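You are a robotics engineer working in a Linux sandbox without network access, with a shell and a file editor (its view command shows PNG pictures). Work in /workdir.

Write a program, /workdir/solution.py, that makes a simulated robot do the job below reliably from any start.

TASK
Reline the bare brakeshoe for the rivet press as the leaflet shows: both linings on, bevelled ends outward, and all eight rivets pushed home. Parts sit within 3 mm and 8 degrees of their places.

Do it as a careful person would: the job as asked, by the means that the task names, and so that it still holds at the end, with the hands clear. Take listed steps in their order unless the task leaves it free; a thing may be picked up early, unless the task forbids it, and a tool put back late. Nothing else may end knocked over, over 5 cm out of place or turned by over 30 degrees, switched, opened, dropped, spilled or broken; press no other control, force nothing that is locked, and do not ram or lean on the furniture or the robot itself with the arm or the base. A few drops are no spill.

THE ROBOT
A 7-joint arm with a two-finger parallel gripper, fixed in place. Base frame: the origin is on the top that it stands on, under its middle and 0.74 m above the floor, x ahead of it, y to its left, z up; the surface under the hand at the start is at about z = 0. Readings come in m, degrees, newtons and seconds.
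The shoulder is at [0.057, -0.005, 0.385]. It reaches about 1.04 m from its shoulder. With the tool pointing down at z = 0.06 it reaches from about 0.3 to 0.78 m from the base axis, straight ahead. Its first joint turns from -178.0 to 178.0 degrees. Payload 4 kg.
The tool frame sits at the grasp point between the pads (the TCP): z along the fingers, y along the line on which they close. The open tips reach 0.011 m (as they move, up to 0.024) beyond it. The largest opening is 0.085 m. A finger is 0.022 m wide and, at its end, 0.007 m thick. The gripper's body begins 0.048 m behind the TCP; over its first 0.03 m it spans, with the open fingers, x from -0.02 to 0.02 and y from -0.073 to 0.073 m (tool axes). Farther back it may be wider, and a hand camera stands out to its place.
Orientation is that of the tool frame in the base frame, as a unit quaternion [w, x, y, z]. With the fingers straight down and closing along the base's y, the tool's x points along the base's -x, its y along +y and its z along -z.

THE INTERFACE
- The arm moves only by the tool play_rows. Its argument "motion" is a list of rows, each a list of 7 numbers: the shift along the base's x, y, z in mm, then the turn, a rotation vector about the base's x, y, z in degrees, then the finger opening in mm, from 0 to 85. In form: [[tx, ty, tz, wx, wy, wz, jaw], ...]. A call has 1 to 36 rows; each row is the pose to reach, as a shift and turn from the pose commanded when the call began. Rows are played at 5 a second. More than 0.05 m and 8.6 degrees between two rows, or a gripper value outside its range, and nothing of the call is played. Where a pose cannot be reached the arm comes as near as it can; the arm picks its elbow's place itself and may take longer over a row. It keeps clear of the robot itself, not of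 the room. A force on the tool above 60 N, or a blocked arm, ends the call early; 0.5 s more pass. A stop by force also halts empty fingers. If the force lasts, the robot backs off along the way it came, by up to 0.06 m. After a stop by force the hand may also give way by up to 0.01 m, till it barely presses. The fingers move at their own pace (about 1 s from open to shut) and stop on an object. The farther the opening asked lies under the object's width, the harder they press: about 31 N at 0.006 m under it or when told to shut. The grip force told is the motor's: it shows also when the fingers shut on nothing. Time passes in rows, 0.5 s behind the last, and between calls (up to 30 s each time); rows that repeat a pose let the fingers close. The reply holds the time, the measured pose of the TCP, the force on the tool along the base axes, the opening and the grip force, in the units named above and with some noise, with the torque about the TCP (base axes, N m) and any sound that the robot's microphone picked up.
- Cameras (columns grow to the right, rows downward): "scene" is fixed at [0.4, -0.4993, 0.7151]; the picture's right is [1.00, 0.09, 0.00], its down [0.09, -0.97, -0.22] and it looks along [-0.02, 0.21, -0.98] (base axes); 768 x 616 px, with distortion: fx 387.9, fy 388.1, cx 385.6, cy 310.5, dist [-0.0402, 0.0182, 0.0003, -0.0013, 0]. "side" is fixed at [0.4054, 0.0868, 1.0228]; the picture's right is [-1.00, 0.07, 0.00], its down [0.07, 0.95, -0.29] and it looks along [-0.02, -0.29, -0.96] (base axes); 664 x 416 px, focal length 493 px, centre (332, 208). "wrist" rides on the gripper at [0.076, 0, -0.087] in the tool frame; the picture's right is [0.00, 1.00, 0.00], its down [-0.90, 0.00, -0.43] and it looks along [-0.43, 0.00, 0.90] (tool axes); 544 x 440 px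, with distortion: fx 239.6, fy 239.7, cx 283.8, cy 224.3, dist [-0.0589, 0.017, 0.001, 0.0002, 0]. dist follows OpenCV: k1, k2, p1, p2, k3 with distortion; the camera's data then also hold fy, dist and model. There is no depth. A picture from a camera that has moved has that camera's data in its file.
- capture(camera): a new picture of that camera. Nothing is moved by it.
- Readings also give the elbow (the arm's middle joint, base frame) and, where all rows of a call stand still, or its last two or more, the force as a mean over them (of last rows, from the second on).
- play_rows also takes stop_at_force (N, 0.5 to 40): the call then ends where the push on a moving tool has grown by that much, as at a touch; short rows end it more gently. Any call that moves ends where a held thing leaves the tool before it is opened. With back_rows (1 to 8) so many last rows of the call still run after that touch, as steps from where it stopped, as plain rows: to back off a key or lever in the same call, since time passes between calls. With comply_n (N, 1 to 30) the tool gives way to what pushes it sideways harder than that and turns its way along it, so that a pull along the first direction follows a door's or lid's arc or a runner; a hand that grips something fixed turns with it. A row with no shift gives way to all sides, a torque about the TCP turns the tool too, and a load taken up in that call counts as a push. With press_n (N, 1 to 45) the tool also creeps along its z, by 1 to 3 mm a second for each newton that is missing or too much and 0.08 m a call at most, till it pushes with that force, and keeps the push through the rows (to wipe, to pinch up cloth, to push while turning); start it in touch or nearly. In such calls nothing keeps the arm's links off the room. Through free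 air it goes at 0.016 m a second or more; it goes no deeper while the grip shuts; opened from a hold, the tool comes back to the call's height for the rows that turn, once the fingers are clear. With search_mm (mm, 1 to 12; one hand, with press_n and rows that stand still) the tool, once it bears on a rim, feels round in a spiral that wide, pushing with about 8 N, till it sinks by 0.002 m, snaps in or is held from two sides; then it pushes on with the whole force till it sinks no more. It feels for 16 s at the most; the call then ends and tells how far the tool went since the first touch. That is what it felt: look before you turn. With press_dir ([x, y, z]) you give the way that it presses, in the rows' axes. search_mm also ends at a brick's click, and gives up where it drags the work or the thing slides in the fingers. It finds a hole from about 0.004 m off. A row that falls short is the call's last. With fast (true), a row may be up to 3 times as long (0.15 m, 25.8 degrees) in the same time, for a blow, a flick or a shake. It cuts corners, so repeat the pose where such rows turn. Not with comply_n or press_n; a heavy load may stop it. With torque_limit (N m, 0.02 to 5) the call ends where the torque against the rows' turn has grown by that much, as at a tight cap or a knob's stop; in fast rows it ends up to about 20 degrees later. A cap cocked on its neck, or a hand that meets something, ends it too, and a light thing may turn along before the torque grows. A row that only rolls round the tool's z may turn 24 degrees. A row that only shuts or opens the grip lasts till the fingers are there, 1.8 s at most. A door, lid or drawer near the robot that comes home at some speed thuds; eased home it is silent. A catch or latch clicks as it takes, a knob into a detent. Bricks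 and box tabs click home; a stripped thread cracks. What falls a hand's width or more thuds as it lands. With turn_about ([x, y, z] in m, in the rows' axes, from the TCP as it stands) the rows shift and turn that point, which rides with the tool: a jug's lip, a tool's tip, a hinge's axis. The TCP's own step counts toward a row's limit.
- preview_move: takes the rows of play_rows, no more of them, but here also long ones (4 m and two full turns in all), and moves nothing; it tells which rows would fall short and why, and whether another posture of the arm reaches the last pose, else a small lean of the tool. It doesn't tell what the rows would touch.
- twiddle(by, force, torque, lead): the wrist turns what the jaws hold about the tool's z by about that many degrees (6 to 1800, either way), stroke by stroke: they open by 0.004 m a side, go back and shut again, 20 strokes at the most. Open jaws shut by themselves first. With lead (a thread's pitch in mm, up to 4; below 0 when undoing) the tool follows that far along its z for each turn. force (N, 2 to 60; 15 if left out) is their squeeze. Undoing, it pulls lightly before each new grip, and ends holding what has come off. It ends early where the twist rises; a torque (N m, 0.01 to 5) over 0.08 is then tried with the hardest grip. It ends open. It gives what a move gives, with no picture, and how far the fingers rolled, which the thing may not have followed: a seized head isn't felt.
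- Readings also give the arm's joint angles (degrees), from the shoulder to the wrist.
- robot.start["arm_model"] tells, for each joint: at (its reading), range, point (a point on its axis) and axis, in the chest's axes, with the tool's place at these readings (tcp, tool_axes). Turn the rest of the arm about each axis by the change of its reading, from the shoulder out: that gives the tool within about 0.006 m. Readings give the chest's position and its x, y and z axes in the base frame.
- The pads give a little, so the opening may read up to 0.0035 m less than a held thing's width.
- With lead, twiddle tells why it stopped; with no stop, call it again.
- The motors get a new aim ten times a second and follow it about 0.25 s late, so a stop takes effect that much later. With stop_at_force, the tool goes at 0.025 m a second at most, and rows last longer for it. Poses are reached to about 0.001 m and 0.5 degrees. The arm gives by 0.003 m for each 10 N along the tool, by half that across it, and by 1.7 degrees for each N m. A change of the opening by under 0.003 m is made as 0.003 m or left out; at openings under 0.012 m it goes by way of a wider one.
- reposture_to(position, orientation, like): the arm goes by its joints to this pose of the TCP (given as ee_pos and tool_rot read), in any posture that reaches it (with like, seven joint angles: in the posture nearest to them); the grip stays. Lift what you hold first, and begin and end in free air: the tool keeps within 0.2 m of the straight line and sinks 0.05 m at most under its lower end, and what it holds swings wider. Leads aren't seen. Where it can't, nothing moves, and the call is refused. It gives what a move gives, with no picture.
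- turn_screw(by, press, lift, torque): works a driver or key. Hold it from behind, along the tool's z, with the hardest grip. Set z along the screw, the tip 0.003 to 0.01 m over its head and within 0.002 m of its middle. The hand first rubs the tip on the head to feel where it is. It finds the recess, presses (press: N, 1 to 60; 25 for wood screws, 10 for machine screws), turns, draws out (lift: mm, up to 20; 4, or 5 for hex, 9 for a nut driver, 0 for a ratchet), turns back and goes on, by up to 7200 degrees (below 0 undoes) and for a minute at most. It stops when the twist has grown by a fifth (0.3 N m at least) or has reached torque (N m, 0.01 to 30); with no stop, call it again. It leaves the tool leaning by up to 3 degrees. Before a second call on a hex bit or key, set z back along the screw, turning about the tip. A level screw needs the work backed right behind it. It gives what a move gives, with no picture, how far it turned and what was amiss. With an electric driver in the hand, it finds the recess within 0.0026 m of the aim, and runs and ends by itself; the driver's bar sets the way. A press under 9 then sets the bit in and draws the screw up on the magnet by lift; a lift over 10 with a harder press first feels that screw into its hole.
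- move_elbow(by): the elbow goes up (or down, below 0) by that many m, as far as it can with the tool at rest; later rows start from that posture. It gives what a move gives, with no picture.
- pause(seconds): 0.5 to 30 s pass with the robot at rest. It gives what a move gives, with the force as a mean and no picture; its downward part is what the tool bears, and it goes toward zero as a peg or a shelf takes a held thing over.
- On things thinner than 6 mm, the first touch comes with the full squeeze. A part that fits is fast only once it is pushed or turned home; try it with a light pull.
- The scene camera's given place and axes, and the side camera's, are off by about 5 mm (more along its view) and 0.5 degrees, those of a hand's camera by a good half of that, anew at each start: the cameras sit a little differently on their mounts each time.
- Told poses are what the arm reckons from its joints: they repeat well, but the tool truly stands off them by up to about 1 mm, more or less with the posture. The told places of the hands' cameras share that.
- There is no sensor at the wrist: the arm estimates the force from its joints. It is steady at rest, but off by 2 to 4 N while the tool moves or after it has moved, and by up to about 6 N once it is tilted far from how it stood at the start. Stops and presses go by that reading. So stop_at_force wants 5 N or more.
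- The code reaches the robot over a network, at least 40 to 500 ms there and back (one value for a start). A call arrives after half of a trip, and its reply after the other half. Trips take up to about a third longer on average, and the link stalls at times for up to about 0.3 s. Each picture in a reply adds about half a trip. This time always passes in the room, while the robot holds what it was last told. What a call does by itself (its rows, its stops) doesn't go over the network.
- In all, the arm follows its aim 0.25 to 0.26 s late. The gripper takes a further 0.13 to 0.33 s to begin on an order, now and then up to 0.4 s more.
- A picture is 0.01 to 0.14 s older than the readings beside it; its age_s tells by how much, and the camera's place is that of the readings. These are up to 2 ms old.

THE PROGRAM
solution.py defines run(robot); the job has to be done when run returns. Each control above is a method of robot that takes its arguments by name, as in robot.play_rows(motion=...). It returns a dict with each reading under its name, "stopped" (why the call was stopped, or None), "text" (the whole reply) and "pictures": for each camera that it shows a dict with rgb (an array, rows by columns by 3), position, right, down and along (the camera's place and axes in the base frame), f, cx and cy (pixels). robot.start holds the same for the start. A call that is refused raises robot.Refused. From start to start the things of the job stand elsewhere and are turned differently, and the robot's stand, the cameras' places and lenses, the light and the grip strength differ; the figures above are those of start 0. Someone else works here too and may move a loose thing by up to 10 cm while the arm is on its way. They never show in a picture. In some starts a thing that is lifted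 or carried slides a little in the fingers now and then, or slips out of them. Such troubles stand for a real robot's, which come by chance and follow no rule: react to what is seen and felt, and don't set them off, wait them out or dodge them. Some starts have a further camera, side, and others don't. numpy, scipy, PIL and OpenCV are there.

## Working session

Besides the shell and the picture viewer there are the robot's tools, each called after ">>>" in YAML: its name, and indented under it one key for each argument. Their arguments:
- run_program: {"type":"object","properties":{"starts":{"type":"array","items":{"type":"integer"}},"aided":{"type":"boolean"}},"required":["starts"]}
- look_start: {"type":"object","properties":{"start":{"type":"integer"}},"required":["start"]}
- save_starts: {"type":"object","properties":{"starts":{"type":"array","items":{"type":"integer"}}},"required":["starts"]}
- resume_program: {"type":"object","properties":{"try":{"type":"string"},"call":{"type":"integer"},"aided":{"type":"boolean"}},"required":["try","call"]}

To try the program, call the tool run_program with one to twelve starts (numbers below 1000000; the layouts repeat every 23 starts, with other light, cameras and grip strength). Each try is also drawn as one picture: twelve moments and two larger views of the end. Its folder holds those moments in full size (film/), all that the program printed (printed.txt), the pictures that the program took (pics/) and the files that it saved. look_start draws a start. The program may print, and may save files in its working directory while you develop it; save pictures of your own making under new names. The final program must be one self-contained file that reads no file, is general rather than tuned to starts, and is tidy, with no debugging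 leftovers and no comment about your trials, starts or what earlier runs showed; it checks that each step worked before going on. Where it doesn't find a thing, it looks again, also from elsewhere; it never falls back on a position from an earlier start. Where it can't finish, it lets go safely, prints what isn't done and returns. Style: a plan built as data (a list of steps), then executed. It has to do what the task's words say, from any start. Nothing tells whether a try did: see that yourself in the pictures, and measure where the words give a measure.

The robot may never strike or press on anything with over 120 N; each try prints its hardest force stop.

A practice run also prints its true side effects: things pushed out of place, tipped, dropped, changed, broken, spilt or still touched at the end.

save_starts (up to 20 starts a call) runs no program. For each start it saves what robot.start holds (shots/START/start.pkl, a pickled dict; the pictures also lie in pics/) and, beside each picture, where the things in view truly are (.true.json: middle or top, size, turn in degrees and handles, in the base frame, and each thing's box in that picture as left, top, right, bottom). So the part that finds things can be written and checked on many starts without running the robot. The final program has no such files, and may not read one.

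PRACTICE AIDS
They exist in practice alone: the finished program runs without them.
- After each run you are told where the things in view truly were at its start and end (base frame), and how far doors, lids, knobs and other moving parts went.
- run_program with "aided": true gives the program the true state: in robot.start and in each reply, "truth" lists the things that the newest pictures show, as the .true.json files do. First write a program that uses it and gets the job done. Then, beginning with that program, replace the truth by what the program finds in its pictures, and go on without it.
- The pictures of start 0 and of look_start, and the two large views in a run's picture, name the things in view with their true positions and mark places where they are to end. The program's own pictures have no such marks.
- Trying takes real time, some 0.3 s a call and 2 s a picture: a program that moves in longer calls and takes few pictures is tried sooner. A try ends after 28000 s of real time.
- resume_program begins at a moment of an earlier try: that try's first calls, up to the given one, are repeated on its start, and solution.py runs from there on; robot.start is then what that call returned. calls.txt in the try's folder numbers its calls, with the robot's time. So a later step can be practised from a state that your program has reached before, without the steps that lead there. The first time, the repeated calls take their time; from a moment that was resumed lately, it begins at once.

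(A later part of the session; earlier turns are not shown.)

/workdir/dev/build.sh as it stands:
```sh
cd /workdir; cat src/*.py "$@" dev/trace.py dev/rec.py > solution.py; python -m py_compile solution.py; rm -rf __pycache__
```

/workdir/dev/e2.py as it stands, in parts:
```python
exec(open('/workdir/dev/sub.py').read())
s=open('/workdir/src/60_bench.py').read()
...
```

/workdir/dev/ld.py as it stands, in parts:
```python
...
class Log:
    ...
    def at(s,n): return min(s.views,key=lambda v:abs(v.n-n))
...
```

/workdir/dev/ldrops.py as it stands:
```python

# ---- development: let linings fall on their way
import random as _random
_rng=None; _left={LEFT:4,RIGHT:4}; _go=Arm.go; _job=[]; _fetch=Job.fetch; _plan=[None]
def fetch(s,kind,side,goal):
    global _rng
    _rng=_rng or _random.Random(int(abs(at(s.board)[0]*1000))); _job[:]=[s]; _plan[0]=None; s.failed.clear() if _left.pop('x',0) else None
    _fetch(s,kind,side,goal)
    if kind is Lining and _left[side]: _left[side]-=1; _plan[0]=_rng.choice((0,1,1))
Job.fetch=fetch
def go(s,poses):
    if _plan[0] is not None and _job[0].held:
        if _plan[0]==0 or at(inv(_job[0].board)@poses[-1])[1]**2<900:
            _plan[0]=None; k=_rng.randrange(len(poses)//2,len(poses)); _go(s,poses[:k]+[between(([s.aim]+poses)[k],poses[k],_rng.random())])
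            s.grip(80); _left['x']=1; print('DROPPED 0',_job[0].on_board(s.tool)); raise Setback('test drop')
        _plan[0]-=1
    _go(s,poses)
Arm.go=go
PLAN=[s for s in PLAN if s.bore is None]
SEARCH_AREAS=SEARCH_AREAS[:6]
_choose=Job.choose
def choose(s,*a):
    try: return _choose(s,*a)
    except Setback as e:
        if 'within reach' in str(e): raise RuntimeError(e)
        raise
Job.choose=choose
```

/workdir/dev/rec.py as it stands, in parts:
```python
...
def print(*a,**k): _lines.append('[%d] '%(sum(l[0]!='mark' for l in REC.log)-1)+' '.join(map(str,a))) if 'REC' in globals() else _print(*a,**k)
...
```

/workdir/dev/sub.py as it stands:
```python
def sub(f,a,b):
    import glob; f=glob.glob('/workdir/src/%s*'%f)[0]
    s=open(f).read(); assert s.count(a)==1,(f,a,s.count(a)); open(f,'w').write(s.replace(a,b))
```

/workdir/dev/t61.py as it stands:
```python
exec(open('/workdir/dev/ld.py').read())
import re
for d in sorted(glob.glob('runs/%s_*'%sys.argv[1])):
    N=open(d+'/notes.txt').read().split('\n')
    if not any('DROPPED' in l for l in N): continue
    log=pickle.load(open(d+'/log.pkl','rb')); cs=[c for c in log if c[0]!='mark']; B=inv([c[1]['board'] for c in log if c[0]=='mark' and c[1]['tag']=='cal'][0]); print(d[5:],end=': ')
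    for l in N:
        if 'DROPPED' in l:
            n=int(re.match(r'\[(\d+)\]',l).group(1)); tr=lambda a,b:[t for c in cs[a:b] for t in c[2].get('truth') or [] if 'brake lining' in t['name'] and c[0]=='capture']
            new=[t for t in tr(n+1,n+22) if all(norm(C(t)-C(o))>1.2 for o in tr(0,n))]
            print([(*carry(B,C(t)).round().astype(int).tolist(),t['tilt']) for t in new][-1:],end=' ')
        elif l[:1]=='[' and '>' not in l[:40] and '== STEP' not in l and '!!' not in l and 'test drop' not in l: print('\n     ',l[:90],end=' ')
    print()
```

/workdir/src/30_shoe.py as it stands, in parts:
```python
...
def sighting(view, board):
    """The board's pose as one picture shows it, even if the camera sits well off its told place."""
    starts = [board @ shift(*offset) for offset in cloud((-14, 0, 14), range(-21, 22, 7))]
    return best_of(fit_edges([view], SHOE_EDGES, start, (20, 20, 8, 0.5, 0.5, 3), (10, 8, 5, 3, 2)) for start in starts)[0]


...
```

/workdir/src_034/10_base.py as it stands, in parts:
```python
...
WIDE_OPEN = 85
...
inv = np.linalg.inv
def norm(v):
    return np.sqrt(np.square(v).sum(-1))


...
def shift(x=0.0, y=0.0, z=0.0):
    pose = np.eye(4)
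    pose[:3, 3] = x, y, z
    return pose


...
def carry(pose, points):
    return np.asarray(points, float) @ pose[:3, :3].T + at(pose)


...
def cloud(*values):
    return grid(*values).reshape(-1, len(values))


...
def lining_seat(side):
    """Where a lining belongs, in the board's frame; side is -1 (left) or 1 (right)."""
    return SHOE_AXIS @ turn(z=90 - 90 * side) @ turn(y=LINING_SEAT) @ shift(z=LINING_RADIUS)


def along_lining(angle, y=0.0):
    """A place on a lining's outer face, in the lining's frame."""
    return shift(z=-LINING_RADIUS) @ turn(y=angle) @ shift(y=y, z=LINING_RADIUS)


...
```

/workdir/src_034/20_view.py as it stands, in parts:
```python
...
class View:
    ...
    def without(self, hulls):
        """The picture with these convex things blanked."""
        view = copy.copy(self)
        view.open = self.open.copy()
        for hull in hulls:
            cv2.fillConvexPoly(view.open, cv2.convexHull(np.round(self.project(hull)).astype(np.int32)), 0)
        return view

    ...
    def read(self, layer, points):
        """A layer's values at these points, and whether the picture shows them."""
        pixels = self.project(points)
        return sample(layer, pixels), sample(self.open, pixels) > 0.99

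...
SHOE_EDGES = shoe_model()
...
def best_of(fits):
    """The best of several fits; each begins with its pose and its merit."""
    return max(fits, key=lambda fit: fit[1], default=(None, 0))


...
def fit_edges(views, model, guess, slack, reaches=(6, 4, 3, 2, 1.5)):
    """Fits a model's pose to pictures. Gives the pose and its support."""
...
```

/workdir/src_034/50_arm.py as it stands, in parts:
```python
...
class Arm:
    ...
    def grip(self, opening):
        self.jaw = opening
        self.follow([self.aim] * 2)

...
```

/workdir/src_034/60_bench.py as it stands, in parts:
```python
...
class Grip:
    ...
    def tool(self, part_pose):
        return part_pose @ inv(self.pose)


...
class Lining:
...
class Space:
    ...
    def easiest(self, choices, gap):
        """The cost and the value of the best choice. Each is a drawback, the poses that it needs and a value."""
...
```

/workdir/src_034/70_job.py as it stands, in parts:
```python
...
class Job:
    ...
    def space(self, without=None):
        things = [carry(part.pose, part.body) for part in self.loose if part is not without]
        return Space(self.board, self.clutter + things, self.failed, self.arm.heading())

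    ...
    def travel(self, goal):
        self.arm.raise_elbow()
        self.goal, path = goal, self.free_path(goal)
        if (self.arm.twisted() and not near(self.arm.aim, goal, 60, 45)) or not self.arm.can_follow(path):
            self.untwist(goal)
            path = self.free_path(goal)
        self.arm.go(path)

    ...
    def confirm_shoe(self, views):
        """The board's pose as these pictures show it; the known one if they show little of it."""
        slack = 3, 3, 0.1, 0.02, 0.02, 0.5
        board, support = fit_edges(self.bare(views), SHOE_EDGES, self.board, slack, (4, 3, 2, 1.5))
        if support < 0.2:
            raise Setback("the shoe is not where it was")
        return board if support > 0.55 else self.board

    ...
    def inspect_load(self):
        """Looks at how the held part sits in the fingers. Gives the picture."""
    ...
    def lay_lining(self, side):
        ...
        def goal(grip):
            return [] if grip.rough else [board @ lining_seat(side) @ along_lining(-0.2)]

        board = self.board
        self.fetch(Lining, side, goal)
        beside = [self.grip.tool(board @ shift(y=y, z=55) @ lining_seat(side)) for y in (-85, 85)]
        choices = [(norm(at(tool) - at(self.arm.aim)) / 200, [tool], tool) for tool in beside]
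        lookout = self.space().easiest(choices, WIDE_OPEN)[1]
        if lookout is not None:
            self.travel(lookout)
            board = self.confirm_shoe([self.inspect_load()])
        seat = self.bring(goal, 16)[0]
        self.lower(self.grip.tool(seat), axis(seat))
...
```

View /workdir/view/a.png

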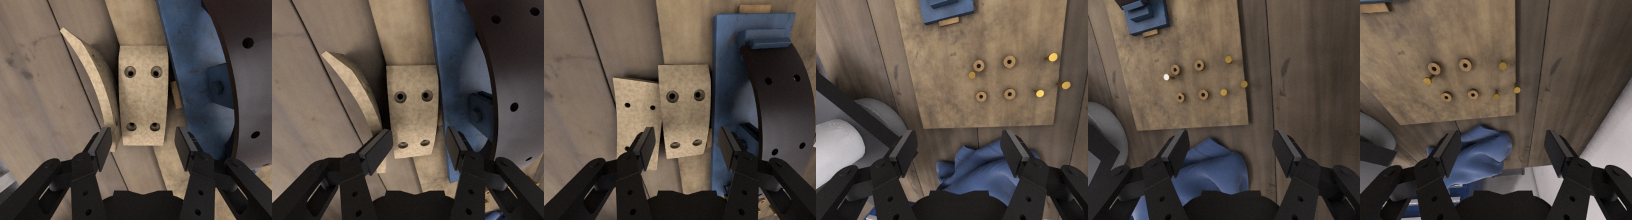

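```bash
cd /workdir && for s in 5001 5012 5025 5038 5066 5073 5091; do grep -h DROPPED runs/035_start$s/notes.txt | sed -E 's/.*DROPPED 0//; s/\.[0-9]*//g; s/ +/ /g' | tr '\n' ' '; echo; done; cat > dev/t62.py <<'E'
exec(open('/workdir/dev/ld.py').read())
rows=[]
for d in sorted(glob.glob('runs/02[45]_*')):
    L=Log(d); M=L.marks; laid=[]
    for i,(n,m) in enumerate(M):
        if m['tag']=='step' and m['text'].startswith('lay'): side=-1 if 'left' in m['text'] else 1
        if m['tag']=='shoe' and m['who']=='confirm_shoe' and M[i-1][1].get('who')=='refit_held' and [x[1].get('who') for x in M[i+1:i+4]]==['refit_held','check_side','confirm_shoe']:
            n2,h=M[i+1]; v=L.at(n2); hulls=[carry(h['pose'],Lining.hull)]+[carry(L.board@lining_seat(-1),Lining.hull)]*(side>0)
            p,sup=fit_edges([v.without(hulls)],SHOE_EDGES,L.board,(3,3,.1,.02,.02,.5),(4,3,2,1.5)); S=lining_seat(side)@along_lining(-.2)
            used=m['pose'] if m['rest'][0]>.55 else L.board; hov=p if sup>.55 else L.board
            e=at(inv(M[i+3][1]['pose']@S)@M[i+2][1]['pose']); off=lambda b:at(inv(used@S)@b@S)
            rows.append([sup,*e[:2],*(e+off(L.board))[:2],*(e+off(hov))[:2]])
A=np.array(rows); print(len(A),np.percentile(A[:,0],(0,10,50))); print('mean',A[:,1:].mean(0),'std',A[:,1:].std(0),'max',abs(A[:,1:]).max(0))
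E
OMP_NUM_THREADS=1 python dev/t62.py
```

```text
 [-77 -0 118]  [-77 0 118]  [-82 37 139]  [-108 0 105] 
 [-108 -88 148]  [-46 -10 135]  [-72 -51 145]  [-65 -10 128] 
 [-74 38 136]  [-42 10 136]  [-76 13 124] 
 [-75 -34 134]  [-29 -80 155]  [-18 -89 148 ]  [-63 88 151] 
 [-75 30 133] 
 [-77 -0 118]  [-73 48 140]  [-45 0 132] 
 [-153 -72 140]  [-112 -81 137]  [-43 96 138]  [-86 84 151]  [ 47 1 130 ] 
48 [0.   0.01 0.4 ]
mean [ 0.36 -0.08  0.53  0.06  0.53  0.07] std [0.78 0.48 0.95 0.41 0.95 0.43] max [4.92 1.35 5.43 0.83 5.43 1.07]
```

```bash
cd /workdir && cat > /tmp/e.py <<'E'
exec(open('/workdir/dev/sub.py').read())
sub(70,'''            return [] if grip.rough else [board @ lining_seat(side) @ along_lining(-0.2)]

        board = self.board
        self.fetch(Lining, side, goal)
        beside = [self.grip.tool(board @ shift(y=y, z=55) @ lining_seat(side)) for y in (-85, 85)]
        choices = [(norm(at(tool) - at(self.arm.aim)) / 200, [tool], tool) for tool in beside]
        lookout = self.space().easiest(choices, WIDE_OPEN)[1]
        if lookout is not None:
            self.travel(lookout)
            board = self.confirm_shoe([self.inspect_load()])
''','''            return [] if grip.rough else [self.board @ lining_seat(side) @ along_lining(-0.25)]

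        self.fetch(Lining, side, goal)
''')
sub(30,'''    starts = [board @ shift(*offset) for offset in cloud((-14, 0, 14), range(-21, 22, 7))]
    return best_of(fit_edges([view], SHOE_EDGES, start, (20, 20, 8, 0.5, 0.5, 3), (10, 8, 5, 3, 2)) for start in starts)[0]
''','''    return best_of(fit_edges([view], SHOE_EDGES, board @ shift(*offset), (20, 20, 8, 0.5, 0.5, 3), (10, 8, 5, 3, 2))
                   for offset in cloud((-14, 0, 14), range(-21, 22, 7)))[0]
''')
E
python /tmp/e.py; sed -i 's/_rng.choice((0,1,1))/0/; s/_rng.randrange(len(poses)\/\/2,len(poses))/_rng.randrange(len(poses)\/\/4,len(poses))/' dev/ldrops.py; sh dev/build.sh dev/ldrops.py;  awk 'length>120{print FILENAME": "FNR}' src/*.py
```

```text
(no output)
```

>>> run_program:
  starts: [5044,5002,5015,5028,5040,5062,5077,5095]
  aided: true

```text
start 5044: the program ran to its end; ended at 555 s after 302 calls; force stops 0; side effects: none; picture: runs/036_start5044/film.png
truly, at the start (base frame, m): brake lining middle [0.219, 0.626, 0.019], turned -134.0 degrees; lining rivet middle [0.331, 0.535, 0.024], turned -52.0 degrees; lining rivet middle [0.346, 0.601, 0.024], turned -128.0 degrees; lining rivet middle [0.414, 0.546, 0.024], turned -112.0 degrees; lining rivet middle [0.384, 0.59, 0.024], turned -81.0 degrees; brake lining middle [0.23, 0.016, 0.023], turned -90.0 degrees; lining rivet middle [0.393, 0.038, 0.024], turned 166.0 degrees; lining rivet middle [0.374, -0.065, 0.024], turned 79.0 degrees; lining rivet middle [0.329, -0.094, 0.005], turned -151.0 degrees; lining rivet middle [0.262, -0.079, 0.024], turned 87.0 degrees; bare brakeshoe middle [0.265, 0.28, 0.054], turned -90.0 degrees; lining board middle [0.305, 0.28, 0.011], turned -90.0 degrees;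 lining leaflet middle [0.566, 0.234, 0.133], turned -88.0 degrees
truly, at the end (base frame, m): brake lining middle [0.265, 0.343, 0.081], turned 90.0 degrees; lining rivet middle [0.331, 0.535, 0.024], turned -52.0 degrees; lining rivet middle [0.346, 0.601, 0.024], turned -128.0 degrees; lining rivet middle [0.414, 0.546, 0.024], turned -112.0 degrees; lining rivet middle [0.384, 0.59, 0.024], turned -81.0 degrees; brake lining middle [0.266, 0.217, 0.081], turned -90.0 degrees; lining rivet middle [0.393, 0.038, 0.024], turned 166.0 degrees; lining rivet middle [0.374, -0.065, 0.024], turned 79.0 degrees; lining rivet middle [0.329, -0.094, 0.005], turned -151.0 degrees; lining rivet middle [0.262, -0.079, 0.024], turned 87.0 degrees; bare brakeshoe middle [0.265, 0.28, 0.054], turned -90.0 degrees; lining board middle [0.305, 0.28, 0.011], turned -90.0 degrees; lining leaflet middle [0.566, 0.234, 0.133], turned -88.0 degrees

start 5002: the program ran to its end; ended at 743 s after 458 calls; force stops 0; side effects: none; picture: runs/036_start5002/film.png
truly, at the start (base frame, m): brake lining middle [0.557, 0.324, 0.017], turned 104.0 degrees; lining rivet middle [0.622, 0.165, 0.024], turned -55.0 degrees; lining rivet middle [0.701, 0.063, 0.012], turned 28.0 degrees; lining rivet middle [0.713, 0.161, 0.024], turned -78.0 degrees; lining rivet middle [0.66, 0.171, 0.024], turned -112.0 degrees; brake lining middle [0.173, -0.131, 0.023], turned -128.0 degrees; lining rivet middle [0.235, -0.28, 0.024], turned 176.0 degrees; lining rivet middle [0.347, -0.271, 0.024], turned -25.0 degrees; lining rivet middle [0.118, -0.244, 0.012], turned -26.0 degrees; lining rivet middle [0.273, -0.339, 0.024], turned -58.0 degrees; bare brakeshoe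 middle [0.385, 0.011, 0.054], turned -135.0 degrees; lining board middle [0.414, -0.018, 0.011], turned -135.0 degrees; lining leaflet middle [0.591, -0.21, 0.133], turned -136.0 degrees
truly, at the end (base frame, m): brake lining middle [0.43, 0.055, 0.081], turned 45.0 degrees; lining rivet middle [0.622, 0.165, 0.024], turned -55.0 degrees; lining rivet middle [0.701, 0.063, 0.012], turned 28.0 degrees; lining rivet middle [0.713, 0.161, 0.024], turned -78.0 degrees; lining rivet middle [0.66, 0.171, 0.024], turned -112.0 degrees; brake lining middle [0.341, -0.034, 0.081], turned -135.0 degrees; lining rivet middle [0.235, -0.28, 0.024], turned 176.0 degrees; lining rivet middle [0.347, -0.271, 0.024], turned -25.0 degrees; lining rivet middle [0.118, -0.244, 0.012], turned -26.0 degrees; lining rivet middle [0.273, -0.339, 0.024], turned -58.0 degrees; bare brakeshoe middle [0.385, 0.011, 0.054], turned -135.0 degrees; lining board middle [0.414, -0.018, 0.011], turned -135.0 degrees; lining leaflet middle [0.591, -0.21, 0.133], turned -136.0 degrees

start 5015: the program ran to its end; ended at 796 s after 431 calls; force stops 0; side effects: none; picture: runs/036_start5015/film.png
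truly, at the start (base frame, m): brake lining middle [0.614, 0.339, 0.02], turned -15.0 degrees; lining rivet middle [0.771, 0.155, 0.024], turned 6.0 degrees; lining rivet middle [0.77, 0.286, 0.012], turned -36.0 degrees; lining rivet middle [0.708, 0.289, 0.024], turned -115.0 degrees; lining rivet middle [0.74, 0.189, 0.024], turned -94.0 degrees; brake lining middle [0.218, -0.089, 0.023], turned -125.0 degrees; lining rivet middle [0.384, -0.244, 0.024], turned -53.0 degrees; lining rivet middle [0.399, -0.197, 0.024], turned -146.0 degrees; lining rivet middle [0.303, -0.118, 0.024], turned 91.0 degrees; lining rivet middle [0.351, -0.225, 0.024], turned 105.0 degrees; bare brakeshoe middle [0.456, 0.081, 0.054], turned -135.0 degrees; lining board middle [0.484, 0.053, 0.011], turned -135.0 degrees; lining leaflet middle [0.756, -0.049, 0.133], turned -136.0 degrees
truly, at the end (base frame, m): brake lining middle [0.501, 0.126, 0.081], turned 45.0 degrees; lining rivet middle [0.771, 0.155, 0.024], turned 6.0 degrees; lining rivet middle [0.77, 0.286, 0.012], turned -36.0 degrees; lining rivet middle [0.708, 0.289, 0.024], turned -115.0 degrees; lining rivet middle [0.74, 0.189, 0.024], turned -94.0 degrees; brake lining middle [0.412, 0.036, 0.081], turned -135.0 degrees; lining rivet middle [0.384, -0.244, 0.024], turned -53.0 degrees; lining rivet middle [0.399, -0.197, 0.024], turned -146.0 degrees; lining rivet middle [0.303, -0.118, 0.024], turned 91.0 degrees; lining rivet middle [0.351, -0.225, 0.024], turned 105.0 degrees; bare brakeshoe middle [0.456, 0.081, 0.054], turned -135.0 degrees; lining board middle [0.484, 0.053, 0.011], turned -135.0 degrees; lining leaflet middle [0.756, -0.049, 0.133], turned -136.0 degrees

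start 5028: the program ran to its end; ended at 634 s after 370 calls; force stops 0; side effects: none; picture: runs/036_start5028/film.png
truly, at the start (base frame, m): brake lining middle [0.144, 0.568, 0.017], turned 9.0 degrees; lining rivet middle [0.276, 0.676, 0.024], turned -119.0 degrees; lining rivet middle [0.435, 0.649, 0.024], turned 167.0 degrees; lining rivet middle [0.344, 0.677, 0.024], turned -139.0 degrees; lining rivet middle [0.389, 0.635, 0.024], turned -122.0 degrees; brake lining middle [0.23, 0.066, 0.023], turned -90.0 degrees; lining rivet middle [0.45, 0.07, 0.012], turned -78.0 degrees; lining rivet middle [0.417, 0.093, 0.024], turned -90.0 degrees; lining rivet middle [0.407, 0.017, 0.024], turned 89.0 degrees; lining rivet middle [0.349, 0.006, 0.024], turned -2.0 degrees; lining leaflet middle [0.575, 0.224, 0.133], turned -89.0 degrees; lining board middle [0.305, 0.33, 0.011], turned -90.0 degrees; bare brakeshoe middle [0.265, 0.33, 0.054], turned -90.0 degrees
truly, at the end (base frame, m): brake lining middle [0.265, 0.393, 0.081], turned 90.0 degrees; lining rivet middle [0.276, 0.676, 0.024], turned -119.0 degrees; lining rivet middle [0.435, 0.649, 0.024], turned 167.0 degrees; lining rivet middle [0.344, 0.677, 0.024], turned -139.0 degrees; lining rivet middle [0.389, 0.635, 0.024], turned -122.0 degrees; brake lining middle [0.265, 0.267, 0.081], turned -90.0 degrees; lining rivet middle [0.45, 0.07, 0.012], turned -78.0 degrees; lining rivet middle [0.417, 0.093, 0.024], turned -90.0 degrees; lining rivet middle [0.407, 0.017, 0.024], turned 89.0 degrees; lining rivet middle [0.349, 0.006, 0.024], turned -2.0 degrees; lining leaflet middle [0.575, 0.224, 0.133], turned -89.0 degrees; lining board middle [0.305,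 0.33, 0.011], turned -90.0 degrees; bare brakeshoe middle [0.265, 0.33, 0.054], turned -90.0 degrees

start 5040: the program ran to its end; ended at 923 s after 512 calls; force stops 0; side effects: none; picture: runs/036_start5040/film.png
truly, at the start (base frame, m): brake lining middle [0.241, 0.513, 0.023], turned -104.0 degrees; lining rivet middle [0.416, 0.54, 0.024], turned -63.0 degrees; lining rivet middle [0.442, 0.502, 0.024], turned -139.0 degrees; lining rivet middle [0.378, 0.613, 0.024], turned 180.0 degrees; lining rivet middle [0.343, 0.649, 0.012], turned 94.0 degrees; brake lining middle [0.23, 0.016, 0.023], turned -90.0 degrees; lining rivet middle [0.458, -0.02, 0.005], turned 53.0 degrees; lining rivet middle [0.45, 0.015, 0.012], turned 4.0 degrees; lining rivet middle [0.334, 0.007, 0.024], turned -137.0 degrees; lining rivet middle [0.324, -0.053, 0.024], turned 19.0 degrees; lining leaflet middle [0.582, 0.293, 0.133], turned -90.0 degrees; bare brakeshoe middle [0.265, 0.28, 0.054], turned -90.0 degrees; lining board middle [0.305, 0.28, 0.011], turned -90.0 degrees
truly, at the end (base frame, m): brake lining middle [0.265, 0.343, 0.081], turned 90.0 degrees; lining rivet middle [0.416, 0.54, 0.024], turned -63.0 degrees; lining rivet middle [0.442, 0.502, 0.024], turned -139.0 degrees; lining rivet middle [0.378, 0.613, 0.024], turned 180.0 degrees; lining rivet middle [0.343, 0.649, 0.012], turned 94.0 degrees; brake lining middle [0.264, 0.217, 0.081], turned -90.0 degrees; lining rivet middle [0.458, -0.02, 0.005], turned 53.0 degrees; lining rivet middle [0.45, 0.015, 0.012], turned 4.0 degrees; lining rivet middle [0.334, 0.007, 0.024], turned -137.0 degrees; lining rivet middle [0.324, -0.053, 0.024], turned 19.0 degrees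; lining leaflet middle [0.582, 0.293, 0.133], turned -90.0 degrees; bare brakeshoe middle [0.265, 0.28, 0.054], turned -90.0 degrees; lining board middle [0.305, 0.28, 0.011], turned -90.0 degrees

start 5062: the program ran to its end; ended at 467 s after 275 calls; force stops 0; side effects: none; picture: runs/036_start5062/film.png
truly, at the start (base frame, m): brake lining middle [0.185, 0.515, 0.017], turned 14.0 degrees; lining rivet middle [0.402, 0.624, 0.024], turned -171.0 degrees; lining rivet middle [0.295, 0.539, 0.024], turned 27.0 degrees; lining rivet middle [0.313, 0.592, 0.024], turned -179.0 degrees; lining rivet middle [0.395, 0.53, 0.024], turned -176.0 degrees; brake lining middle [0.23, 0.016, 0.023], turned -90.0 degrees; lining rivet middle [0.409, 0.025, 0.024], turned 31.0 degrees; lining rivet middle [0.309, -0.041, 0.024], turned -134.0 degrees; lining rivet middle [0.404, -0.067, 0.024], turned -178.0 degrees; lining rivet middle [0.337, 0.055, 0.017], turned -81.0 degrees; lining leaflet middle [0.559, 0.271, 0.133], turned -90.0 degrees; lining board middle [0.305, 0.28, 0.011], turned -90.0 degrees; bare brakeshoe middle [0.265, 0.28, 0.054], turned -90.0 degrees
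truly, at the end (base frame, m): brake lining middle [0.265, 0.343, 0.081], turned 90.0 degrees; lining rivet middle [0.402, 0.624, 0.024], turned -171.0 degrees; lining rivet middle [0.295, 0.539, 0.024], turned 27.0 degrees; lining rivet middle [0.313, 0.592, 0.024], turned -179.0 degrees; lining rivet middle [0.395, 0.53, 0.024], turned -176.0 degrees; brake lining middle [0.265, 0.217, 0.081], turned -90.0 degrees; lining rivet middle [0.409, 0.025, 0.024], turned 31.0 degrees; lining rivet middle [0.309, -0.041, 0.024], turned -134.0 degrees; lining rivet middle [0.404, -0.067, 0.024], turned -178.0 degrees; lining rivet middle [0.337, 0.055, 0.017], turned -81.0 degrees; lining leaflet middle [0.559, 0.271, 0.133], turned -90.0 degrees; lining board middle [0.305, 0.28, 0.011], turned -90.0 degrees; bare brakeshoe middle [0.265, 0.28, 0.054], turned -90.0 degrees

start 5077: the program ran to its end; ended at 789 s after 431 calls; force stops 0; side effects: none; picture: runs/036_start5077/film.png
truly, at the start (base frame, m): brake lining middle [0.192, 0.676, 0.017], turned 176.0 degrees; lining rivet middle [0.393, 0.714, 0.024], turned 23.0 degrees; lining rivet middle [0.416, 0.632, 0.024], turned -2.0 degrees; lining rivet middle [0.353, 0.717, 0.024], turned 42.0 degrees; lining rivet middle [0.315, 0.602, 0.024], turned -29.0 degrees; brake lining middle [0.23, 0.116, 0.023], turned -90.0 degrees; lining rivet middle [0.328, 0.065, 0.024], turned -149.0 degrees; lining rivet middle [0.391, 0.096, 0.024], turned -177.0 degrees; lining rivet middle [0.395, 0.156, 0.024], turned -90.0 degrees; lining rivet middle [0.451, 0.099, 0.012], turned -168.0 degrees; bare brakeshoe middle [0.265, 0.38, 0.054], turned -90.0 degrees; lining board middle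 [0.305, 0.38, 0.011], turned -90.0 degrees
truly, at the end (base frame, m): brake lining middle [0.265, 0.443, 0.081], turned 90.0 degrees; lining rivet middle [0.393, 0.714, 0.024], turned 23.0 degrees; lining rivet middle [0.416, 0.632, 0.024], turned -2.0 degrees; lining rivet middle [0.353, 0.717, 0.024], turned 42.0 degrees; lining rivet middle [0.315, 0.602, 0.024], turned -29.0 degrees; brake lining middle [0.265, 0.317, 0.081], turned -90.0 degrees; lining rivet middle [0.328, 0.065, 0.024], turned -149.0 degrees; lining rivet middle [0.391, 0.096, 0.024], turned -177.0 degrees; lining rivet middle [0.395, 0.156, 0.024], turned -90.0 degrees; lining rivet middle [0.451, 0.099, 0.012], turned -168.0 degrees; bare brakeshoe middle [0.265, 0.38, 0.054], turned -90.0 degrees; lining board middle [0.305, 0.38, 0.011], turned -90.0 degrees

start 5095: the program ran to its end; ended at 481 s after 292 calls; force stops 0; side effects: none; picture: runs/036_start5095/film.png
truly, at the start (base frame, m): brake lining middle [0.153, 0.561, 0.017], turned 117.0 degrees; lining rivet middle [0.379, 0.602, 0.024], turned 141.0 degrees; lining rivet middle [0.272, 0.603, 0.024], turned -152.0 degrees; lining rivet middle [0.357, 0.651, 0.005], turned 169.0 degrees; lining rivet middle [0.334, 0.603, 0.024], turned 145.0 degrees; brake lining middle [0.23, 0.016, 0.023], turned -90.0 degrees; lining rivet middle [0.405, 0.039, 0.024], turned -47.0 degrees; lining rivet middle [0.335, 0.021, 0.024], turned 158.0 degrees; lining rivet middle [0.404, -0.057, 0.024], turned 146.0 degrees; lining rivet middle [0.331, -0.07, 0.024], turned -178.0 degrees; lining leaflet middle [0.567, 0.293, 0.133], turned -90.0 degrees; lining board middle [0.305, 0.28, 0.011], turned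 -90.0 degrees; bare brakeshoe middle [0.265, 0.28, 0.054], turned -90.0 degrees
truly, at the end (base frame, m): brake lining middle [0.265, 0.343, 0.081], turned 90.0 degrees; lining rivet middle [0.379, 0.602, 0.024], turned 141.0 degrees; lining rivet middle [0.272, 0.603, 0.024], turned -152.0 degrees; lining rivet middle [0.357, 0.652, 0.005], turned 166.0 degrees; lining rivet middle [0.334, 0.603, 0.024], turned 145.0 degrees; brake lining middle [0.264, 0.217, 0.081], turned -90.0 degrees; lining rivet middle [0.405, 0.039, 0.024], turned -47.0 degrees; lining rivet middle [0.335, 0.021, 0.024], turned 158.0 degrees; lining rivet middle [0.404, -0.057, 0.024], turned 146.0 degrees; lining rivet middle [0.331, -0.07, 0.024], turned -178.0 degrees; lining leaflet middle [0.567, 0.293, 0.133], turned -90.0 degrees; lining board middle [0.305, 0.28, 0.011], turned -90.0 degrees; bare brakeshoe middle [0.265, 0.28, 0.054], turned -90.0 degrees
```

```bash
cd /workdir && cp -r src src_036 && ls && wc -l src/*.py && OMP_NUM_THREADS=1 timeout 500 python dev/t61.py 036 2>&1 | tail -30
```

```text
dev
pics
runs
shots
solution.py
src
src_024
src_025
src_033
src_034
src_036
start0
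view
  162 src/10_base.py
  276 src/20_view.py
   75 src/30_shoe.py
  201 src/40_parts.py
   41 src/45_things.py
  185 src/50_arm.py
  337 src/60_bench.py
  494 src/70_job.py
 1771 total
036_start5002: 
      [52] lay lining left: the lining is not where it was [(-118, -7, 57, 34)] [(-81, -2, 76, 26)] [] [(-81, 0, 76, 26)] [(165, -25, 46, 22)] [(80, -3, 76, 26)] [(80, -2, 76, 26)] [] 
      [458] The shoe is relined. 
036_start5015: [(-81, 1, 76, 26)] [] [(-80, -3, 76, 26)] [] [(98, -5, 66, 32)] [(98, -2, 66, 32)] [(81, -1, 76, 26)] [] 
      [431] The shoe is relined. 
036_start5028: [(-144, -56, 24, 3)] [(-117, -78, 24, 13)] [(-81, -17, 76, 26)] [(-100, -30, 66, 31)] 
      [236] lay lining right: stopped in row 5: the held thing left the tool; the commanded pose [(153, -15, 49, 25)] [(63, 0, 81, 23)] 
      [370] The shoe is relined. 
036_start5040: [(-142, 11, 36, 32)] 
      [90] lay lining left: the lining is not where it was [(-116, 47, 38, 37)] 
      [168] lay lining left: the arm fell short [(-159, -95, 17, 6)] [(-93, -27, 68, 31)] [(137, -12, 53, 31)] [(98, -6, 66, 32)] [(81, -1, 76, 26)] [(80, 0, 76, 26)] 
      [512] The shoe is relined. 
036_start5044: 
      [57] lay lining left: stopped in row 4: the held thing left the tool; the commanded pose i [(-253, -32, 23, 0)] [(-173, 0, 28, 7)] [(-149, 17, 35, 29)] [(120, -12, 56, 34)] [(63, 1, 81, 23)] 
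      [302] The shoe is relined. 
036_start5062: [(-194, -60, 23, 0)] [(-160, -45, 25, 5)] [(-109, -41, 44, 47)] [(-93, -29, 68, 31)] [(63, 0, 81, 23)] 
      [275] The shoe is relined. 
036_start5077: [(-99, -6, 66, 32)] [(-81, 0, 76, 26)] [] [] [(97, -3, 66, 32)] [] [(82, 0, 76, 26)] [(81, 1, 76, 26)] 
      [431] The shoe is relined. 
036_start5095: [(-145, -39, 51, 27)] [(-81, 1, 76, 26)] [] [(-82, -1, 76, 26)] [(63, -1, 81, 23)] 
      [292] The shoe is relined. 
```

```bash
cd /workdir && cat src/10_base.py src/20_view.py
```

```text
"""Reline a brakeshoe: left lining, its four rivets, right lining, its four rivets.

Lengths are in mm and angles in degrees. A pose is a 4 x 4 matrix. The frames are:
  board   on the table under the shoe's middle; x along the shoe, y towards the leaflet
  lining  in the middle of its outer face; x towards the bevelled end, z outward
  rivet   in the middle of its head; the shank runs along -z
"""
import contextlib
import copy
import itertools
from collections import Counter
from dataclasses import dataclass, replace

import cv2
import numpy as np
from scipy import ndimage
from scipy.spatial.transform import Rotation

# The parts
BOARD_X, BOARD_Y, BOARD_TOP = 360, (-100, 180), 12
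CRADLE_X, CRADLE_Y, CRADLE_TOP, CHOCK_TOP = 149.7, 44.6, 24, 18
SHOE_RADIUS, SHOE_TOP, HALF_WIDTH = 165, 95, 28
LINING_RADIUS, LINING_ARC, LINING_SEAT, LINING_RISE = 175, 21.9, 22.5, 23
BEVEL_START, BEVEL_END, BEVEL_RADIUS = 16.5, 22.35, 169.6
HOLE_ARC, HOLE_Y, HOLE_RADIUS, BORE_RADIUS = 11, 15, 3.3, 6.7
HEAD_RADIUS, HEAD_HALF, SHANK_RADIUS, SHANK_END, CHAMFER = 6, 1.5, 2.5, 21.5, 1.5
RING_RADIUS, RING_TOP = 9.7, 21
RINGS = np.array([(x, y, RING_TOP) for x in (-291, -235, 235, 291) for y in (45, 97)], float)
LEAFLET_HALF, LEAFLET_LENGTH, LEAFLET_LEAN = 210, 305, 30

# The robot
SHOULDER = np.array([60.0, 0.0, 385.0])
UPPER_ARM, FOREARM, HAND_LENGTH = 420.8, 314.4, 309.5
NEAREST, FARTHEST = 252, 720
PAD_HALF, PAD_LENGTH = 11, 37.5
WIDE_OPEN = 85
STANDOFF = 28
FLOOR_DOUBT = 2.5
UP = np.array([0.0, 0.0, 1.0])
POINT_DOWN = np.diag([1.0, -1.0, -1.0, 1.0])


class Setback(Exception):
    """A step did not work this time."""


# ---------------------------------------------------------------- geometry

inv = np.linalg.inv


def norm(v):
    return np.sqrt(np.square(v).sum(-1))


def unit(v):
    v = np.asarray(v, float)
    return v / np.maximum(norm(v), 1e-9)[..., None]


def wrap(angle):
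    return (angle + 180) % 360 - 180


def sin(angle):
    return np.sin(np.radians(angle))


def cos(angle):
    return np.cos(np.radians(angle))


def bearing(v):
    return np.degrees(np.arctan2(v[1], v[0]))


def angle_between(a, b):
    return np.degrees(np.arccos(np.clip(unit(a) @ unit(b), -1, 1)))


def shift(x=0.0, y=0.0, z=0.0):
    pose = np.eye(4)
    pose[:3, 3] = x, y, z
    return pose


def turn(x=0.0, y=0.0, z=0.0):
    pose = np.eye(4)
    pose[:3, :3] = cv2.Rodrigues(np.radians(np.array([x, y, z], float)))[0]
    return pose


def turn_of(pose):
    return Rotation.from_matrix(pose[:3, :3]).as_rotvec(degrees=True)


def at(pose):
    return pose[:3, 3]


def axis(pose):
    return pose[:3, 2]


def carry(pose, points):
    return np.asarray(points, float) @ pose[:3, :3].T + at(pose)


def nudge(pose, change):
    """The pose shifted and turned in its own axes."""
    return pose @ shift(*change[:3]) @ turn(*change[3:])


def swing(a, b):
    """The shortest turn that takes direction a to direction b, as a rotation vector."""
    return unit(np.cross(a, b)) * angle_between(a, b)


def between(start, goal, share):
    """The pose at this share of the direct way from start to goal."""
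    rotation = turn(*turn_of(goal @ inv(start)) * share)
    return shift(*(at(start) + (at(goal) - at(start)) * share)) @ rotation @ shift(*-at(start)) @ start


def near(a, b, distance, angle=180):
    return norm(at(a) - at(b)) <= distance and norm(turn_of(a @ inv(b))) <= angle


def grid(*values):
    return np.stack(np.meshgrid(*values, indexing="ij"), -1).astype(float)


def cloud(*values):
    return grid(*values).reshape(-1, len(values))


def on_arc(radius, angle, y):
    return np.stack(np.broadcast_arrays(radius * sin(angle), y, radius * cos(angle)), -1).astype(float)


SHOE_AXIS = shift(z=SHOE_TOP - SHOE_RADIUS)


def lining_seat(side):
    """Where a lining belongs, in the board's frame; side is -1 (left) or 1 (right)."""
    return SHOE_AXIS @ turn(z=90 - 90 * side) @ turn(y=LINING_SEAT) @ shift(z=LINING_RADIUS)


def along_lining(angle, y=0.0):
    """A place on a lining's outer face, in the lining's frame."""
    return shift(z=-LINING_RADIUS) @ turn(y=angle) @ shift(y=y, z=LINING_RADIUS)


BORES = [along_lining(a * HOLE_ARC, b * HOLE_Y) for a, b in ((-1, 1), (1, -1), (-1, -1), (1, 1))]
MOUTHS = [lining_seat(side) @ bore for side in (-1, 1) for bore in BORES]


def tip_reach(gap):
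    """How far the finger tips reach beyond the grasp point at this opening."""
    return np.sqrt(57.15 ** 2 - (gap / 2 - 5.7) ** 2) - 32.75


# ---------------------------------------------------------------- pictures

class View:
    """A picture with its camera's lens and pose; for the wrist camera also the hand's state."""

    def __init__(self, picture, tool=None, gap=None, mount=None):
        self.rgb = np.asarray(picture["rgb"], np.float32)
        self.focus = np.array([picture["f"], picture.get("fy", picture["f"])])
        self.centre = np.array([picture["cx"], picture["cy"]]) - 0.5
        self.dist = np.array(picture.get("dist", np.zeros(5)), float)
        self.tool, self.gap = tool, gap
        self.camera = told_camera(picture)
        self.open = np.zeros(self.rgb.shape[:2], np.float32)
        self.open[3:-3, 3:-3] = 1
        if tool is not None:
            self.seat(mount)

    def seat(self, mount):
        """Places the camera on the hand, and blanks what the gripper hides."""
        self.camera = self.tool @ mount
        self.open[3:-3, 3:-3] = 1
        self.open = self.without(carry(self.tool, hull) for hull in finger_hulls(self.gap)).open

    def without(self, hulls):
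        """The picture with these convex things blanked."""
        view = copy.copy(self)
        view.open = self.open.copy()
        for hull in hulls:
            cv2.fillConvexPoly(view.open, cv2.convexHull(np.round(self.project(hull)).astype(np.int32)), 0)
        return view

    def project(self, points, camera=None):
        camera = self.camera if camera is None else camera
        local = (points - at(camera)) @ camera[:3, :3]
        depth = np.maximum(local[..., 2], 1)
        x, y = np.clip(local[..., 0] / depth, -9, 9), np.clip(local[..., 1] / depth, -9, 9)
        r2 = np.minimum(x * x + y * y, 4)
        k1, k2, p1, p2, k3 = self.dist
        gain = 1 + r2 * (k1 + r2 * (k2 + r2 * k3))
        bent = (x * gain + 2 * p1 * x * y + p2 * (r2 + 2 * x * x), y * gain + p1 * (r2 + 2 * y * y) + 2 * p2 * x * y)
        return np.stack(bent, -1) * self.focus + self.centre

    def rays(self, pixels):
        """The slopes of the pixels' rays in the camera's frame."""
        return cv2.undistortPoints(((pixels - self.centre) / self.focus)[:, None], np.eye(3), self.dist)[:, 0]

    def read(self, layer, points):
        """A layer's values at these points, and whether the picture shows them."""
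        pixels = self.project(points)
        return sample(layer, pixels), sample(self.open, pixels) > 0.99

    def blueness(self):
        """How much bluer each pixel is than the bench's wood, which is the warmest large thing in any light."""
        red, _, blue = cv2.split(cv2.GaussianBlur(self.rgb, (0, 0), 1))
        balance = (blue - red) / (blue + red + 10)
        return balance - np.percentile(balance, 5)

    def tints(self):
        """For each pixel its yellowness, its redness and its brightness."""
        red, green, blue = cv2.split(np.log(cv2.GaussianBlur(self.rgb, (0, 0), 0.8) + 8))
        return np.dstack([green - blue, red - green, green])

    def lightness(self):
        return np.log(self.rgb.mean(2) + 10)


def told_camera(picture):
    pose = shift(*np.array(picture["position"]) * 1000)
    left, _, right = np.linalg.svd(np.c_[picture["right"], picture["down"], picture["along"]])
    pose[:3, :3] = left @ right
    return pose


def finger_hulls(gap):
    """Corners of the convex pieces of the gripper that the wrist camera sees."""
    tip, half = tip_reach(gap), gap / 2
    hulls = [cloud((-22, 22), (-75, 75), (-75, -46))]
    for side in (-1, 1):
        pieces = (cloud((-11.5, 11.5), (half - 0.3, half + 8.5), (tip - 40, tip + 1)),
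                  cloud((-9, 9), (half, half + 16), (tip - 40, tip - 3)),
                  np.r_[cloud((-16, 16), (half, half + 22), (tip - 50, tip - 35)),
                        cloud((-21, 21), (4, 75), (-70, -60)),
                        cloud((-16, 16), (half + 36,), (tip - 42,))])
        hulls += [piece * (1, side, 1) for piece in pieces]
    return hulls


def sample(layer, pixels):
    if layer.ndim == 3:
        return np.stack([sample(layer[..., k], pixels) for k in range(layer.shape[2])], -1)
    return ndimage.map_coordinates(layer, [pixels[..., 1], pixels[..., 0]], order=1, mode="nearest")


def vote(views, layers, points):
    """The mean of the layers at these points over the pictures that show them, and the number of those."""
    values, seen = np.array([view.read(layer, points) for view, layer in zip(views, layers)]).swapaxes(0, 1)
    return (values * seen).sum(0) / np.maximum(seen.sum(0), 1), seen.sum(0)


def ramp(value, low, high):
    return np.clip((value - low) / (high - low), 0, 1)


def disc(width):
    return cv2.getStructuringElement(cv2.MORPH_ELLIPSE, (width, width))


def prominence(layer, width):
    """How far spots that are narrower than this stand out from all round them."""
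    ground = cv2.erode(layer, disc(width))
    for _ in range(2 * width):
        ground = np.minimum(cv2.dilate(ground, np.ones((3, 3))), layer)
    return layer - ground


def specks(layer, width):
    """The layer without its patches that are longer than this."""
    _, labels, stats, _ = cv2.connectedComponentsWithStats((layer > 0.15).astype(np.uint8))
    return layer * (stats[:, 2:4].max(1) <= width)[labels]


def peaks(score, spacing, least):
    """The cells of the local maxima of a map, best first."""
    cells = np.argwhere((score == ndimage.maximum_filter(score, spacing)) & (score > least))
    return sorted(map(tuple, cells), key=lambda cell: -score[cell])


# ---------------------------------------------------------------- edge models
# A model is an array with one row for each edge point: its place, its tangent, the normal of its face,
# the normal of the narrow flank below it, and how squarely (a cosine) the face has to be seen for the
# edge to count. Where a flank is only just in view, its upper edge is lost beside its lower one.

def edge(points, tangents, normals, facing, flank=(0, 0, 0)):
    return np.c_[np.hstack(np.broadcast_arrays(points, tangents, normals, flank)), np.full(len(points), facing)]


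def line_edge(a, b, count, normal, facing=0.3, flank=(0, 0, 0)):
    a, b = np.array(a, float), np.array(b, float)
    return edge(np.linspace(a, b, count + 2)[1:-1], unit(b - a), normal, facing, flank)


def arc_edge(radius, angles, y, normal=None, facing=0.35, flank=(0, 0, 0)):
    normal = on_arc(1, angles, 0) if normal is None else normal
    return edge(on_arc(radius, angles, y), on_arc(1, angles + 90, 0), normal, facing, flank)


def circle_edge(radius, count, facing=0.45):
    angles = np.arange(count) * 360 / count
    spokes = np.c_[cos(angles), sin(angles), 0 * angles]
    return edge(spokes * radius, np.cross(UP, spokes), UP, facing)


def posed(pose, model):
    directions = model[:, 3:12].reshape(-1, 3) @ pose[:3, :3].T
    return np.c_[carry(pose, model[:, :3]), directions.reshape(-1, 9), model[:, 12]]


def cradle_model():
    edges = []
    for a in (-1, 1):
        edges.append(line_edge((a * CRADLE_X, -CRADLE_Y, CRADLE_TOP), (a * CRADLE_X, CRADLE_Y, CRADLE_TOP), 16, UP))
        edges += [line_edge((a * CRADLE_X, b, CRADLE_TOP), (a * 100, b, CRADLE_TOP), 9, UP)
                  for b in (-CRADLE_Y, CRADLE_Y)]
    return np.vstack(edges)


def shoe_model():
    edges = [posed(SHOE_AXIS, arc_edge(SHOE_RADIUS, np.linspace(-42, 42, 50), y)) for y in (-HALF_WIDTH, HALF_WIDTH)]
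    holes = [posed(mouth @ shift(z=SHOE_RADIUS - LINING_RADIUS), circle_edge(HOLE_RADIUS, 14)) for mouth in MOUTHS]
    return np.vstack(edges + holes + [cradle_model()])


def lining_outline():
    slope, edges = on_arc(1, LINING_ARC + 18, 0), []
    square_end, thin_end = on_arc(1, -LINING_ARC - 90, 0), on_arc(1, LINING_ARC + 90, 0)
    for radius, angle, *face in ((LINING_RADIUS, -LINING_ARC, on_arc(1, -LINING_ARC, 0), 0.15),
                                 (SHOE_RADIUS, -LINING_ARC, square_end, 0.15),
                                 (BEVEL_RADIUS, BEVEL_END, slope, 0.15, thin_end),
                                 (SHOE_RADIUS, BEVEL_END, thin_end, 0)):
        edges.append(line_edge(on_arc(radius, angle, -HALF_WIDTH), on_arc(radius, angle, HALF_WIDTH), 20, *face))
    for y in (-HALF_WIDTH, HALF_WIDTH):
        flank = (0, np.sign(y), 0)
        bevel = on_arc(LINING_RADIUS, BEVEL_START, y), on_arc(BEVEL_RADIUS, LINING_ARC, y)
        edges += [arc_edge(LINING_RADIUS, np.linspace(1 - LINING_ARC, BEVEL_START - 0.5, 30), y, flank=flank),
                  arc_edge(SHOE_RADIUS, np.linspace(1 - LINING_ARC, LINING_ARC - 1, 30), y, flank, 0),
                  line_edge(*bevel, 6, slope, 0.15, flank)]
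    return posed(shift(z=-LINING_RADIUS), np.vstack(edges))


def pad_model(gap):
    """The pale side faces of the two finger pads, in the tool's frame."""
    tip, edges = tip_reach(gap), []
    for side in (-1, 1):
        inner, outer = side * (gap / 2 + 1.3), side * (gap / 2 + 6.7)
        edges += [line_edge((PAD_HALF, y, tip), (PAD_HALF, y, tip - PAD_LENGTH), 14, (1, 0, 0)) for y in (inner, outer)]
        edges.append(line_edge((PAD_HALF, inner, tip - PAD_LENGTH), (PAD_HALF, outer, tip - PAD_LENGTH), 8, (1, 0, 0)))
    return np.vstack(edges)


SHOE_EDGES = shoe_model()
BORE_EDGES = np.vstack([posed(bore, circle_edge(BORE_RADIUS, 18, 0.25)) for bore in BORES])
LINING_EDGES = np.r_[lining_outline(), BORE_EDGES]


@dataclass
class Match:
    """Where a picture shows edges near those of a model."""
    rows: np.ndarray
    pixels: np.ndarray
    across: np.ndarray
    expected: int

    def misses(self, view, points, camera=None):
        return ((view.project(points[self.rows], camera) - self.pixels) * self.across).sum(1)


def match_edges(view, model, reach, contrast=7):
    """Looks for a colour step within reach (pixels) of each visible point of a posed model."""
    pixels = view.project(model[:, :3])
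    to_camera = unit(at(view.camera) - model[:, :3])
    face, flank = (to_camera * model[:, 6:9]).sum(1), (to_camera * model[:, 9:12]).sum(1)
    rows = np.flatnonzero((face > model[:, 12]) & ((flank <= 0) | (flank > 0.4)) & (sample(view.open, pixels) > 0.99))
    pixels = pixels[rows]
    along = unit(view.project(model[rows, :3] + 0.3 * model[rows, 3:6]) - pixels)
    across = along[:, ::-1] * (-1, 1)
    offsets = np.arange(-reach - 1.5, reach + 1.6, 0.5)
    line = pixels[:, None] + across[:, None] * offsets[:, None]
    colours = sum(sample(view.rgb, line + k * along[:, None]) for k in (-0.6, 0.6)) / 2
    steps = norm(colours[:, 4:] - colours[:, :-4])
    offsets, before, step, after = offsets[3:-3], steps[:, :-2], steps[:, 1:-1], steps[:, 2:]
    crest = (step >= before) & (step > after) & (step > contrast) & (sample(view.open, line[:, 3:-3]) > 0.99)
    best = (crest * step * np.exp(-0.5 * (offsets / reach) ** 2)).argmax(1)
    pick = np.arange(len(rows)), best
    offset = offsets[best] + 0.25 * (before - after)[pick] / np.minimum((before - 2 * step + after)[pick], -1e-6)
    found = crest[pick]
    return Match(rows[found], (pixels + across * offset[:, None])[found], across[found], len(rows))


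def settle(misses, change, slack, tolerance):
    """A few robust Gauss-Newton steps; slack is how far each unknown may stray from zero."""
    slack = np.maximum(np.array(slack, float), 1e-4)
    error = misses(change)
    slopes = np.stack([(misses(change + step) - error) / 0.01 for step in np.eye(len(change)) * 0.01], 1)
    step = np.zeros(len(change))
    for _ in range(6):
        weighted = slopes.T / (1 + ((error + slopes @ step) / tolerance) ** 2)
        step = -np.linalg.solve(weighted @ slopes + np.diag(slack ** -2), weighted @ error + change / slack ** 2)
    return change + step


def best_of(fits):
    """The best of several fits; each begins with its pose and its merit."""
    return max(fits, key=lambda fit: fit[1], default=(None, 0))


def edge_support(views, model, contrast=7):
    """The share of a posed model's edges that the pictures confirm."""
    matches = [match_edges(view, model, 1.5, contrast) for view in views]
    misses = np.concatenate([match.misses(view, model[:, :3]) for view, match in zip(views, matches)])
    return np.exp(-0.5 * (misses / 0.7) ** 2).sum() / max(sum(match.expected for match in matches), len(model) / 4)


def fit_edges(views, model, guess, slack, reaches=(6, 4, 3, 2, 1.5)):
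    """Fits a model's pose to pictures. Gives the pose and its support."""
    change = np.zeros(6)

    def misses(trial):
        points = carry(nudge(guess, trial), model[:, :3])
        return np.concatenate([match.misses(view, points) for view, match in zip(views, matches)])

    for reach in reaches:
        matches = [match_edges(view, posed(nudge(guess, change), model), reach) for view in views]
        change = settle(misses, change, slack, reach / 4)
    return nudge(guess, change), edge_support(views, posed(nudge(guess, change), model))
```

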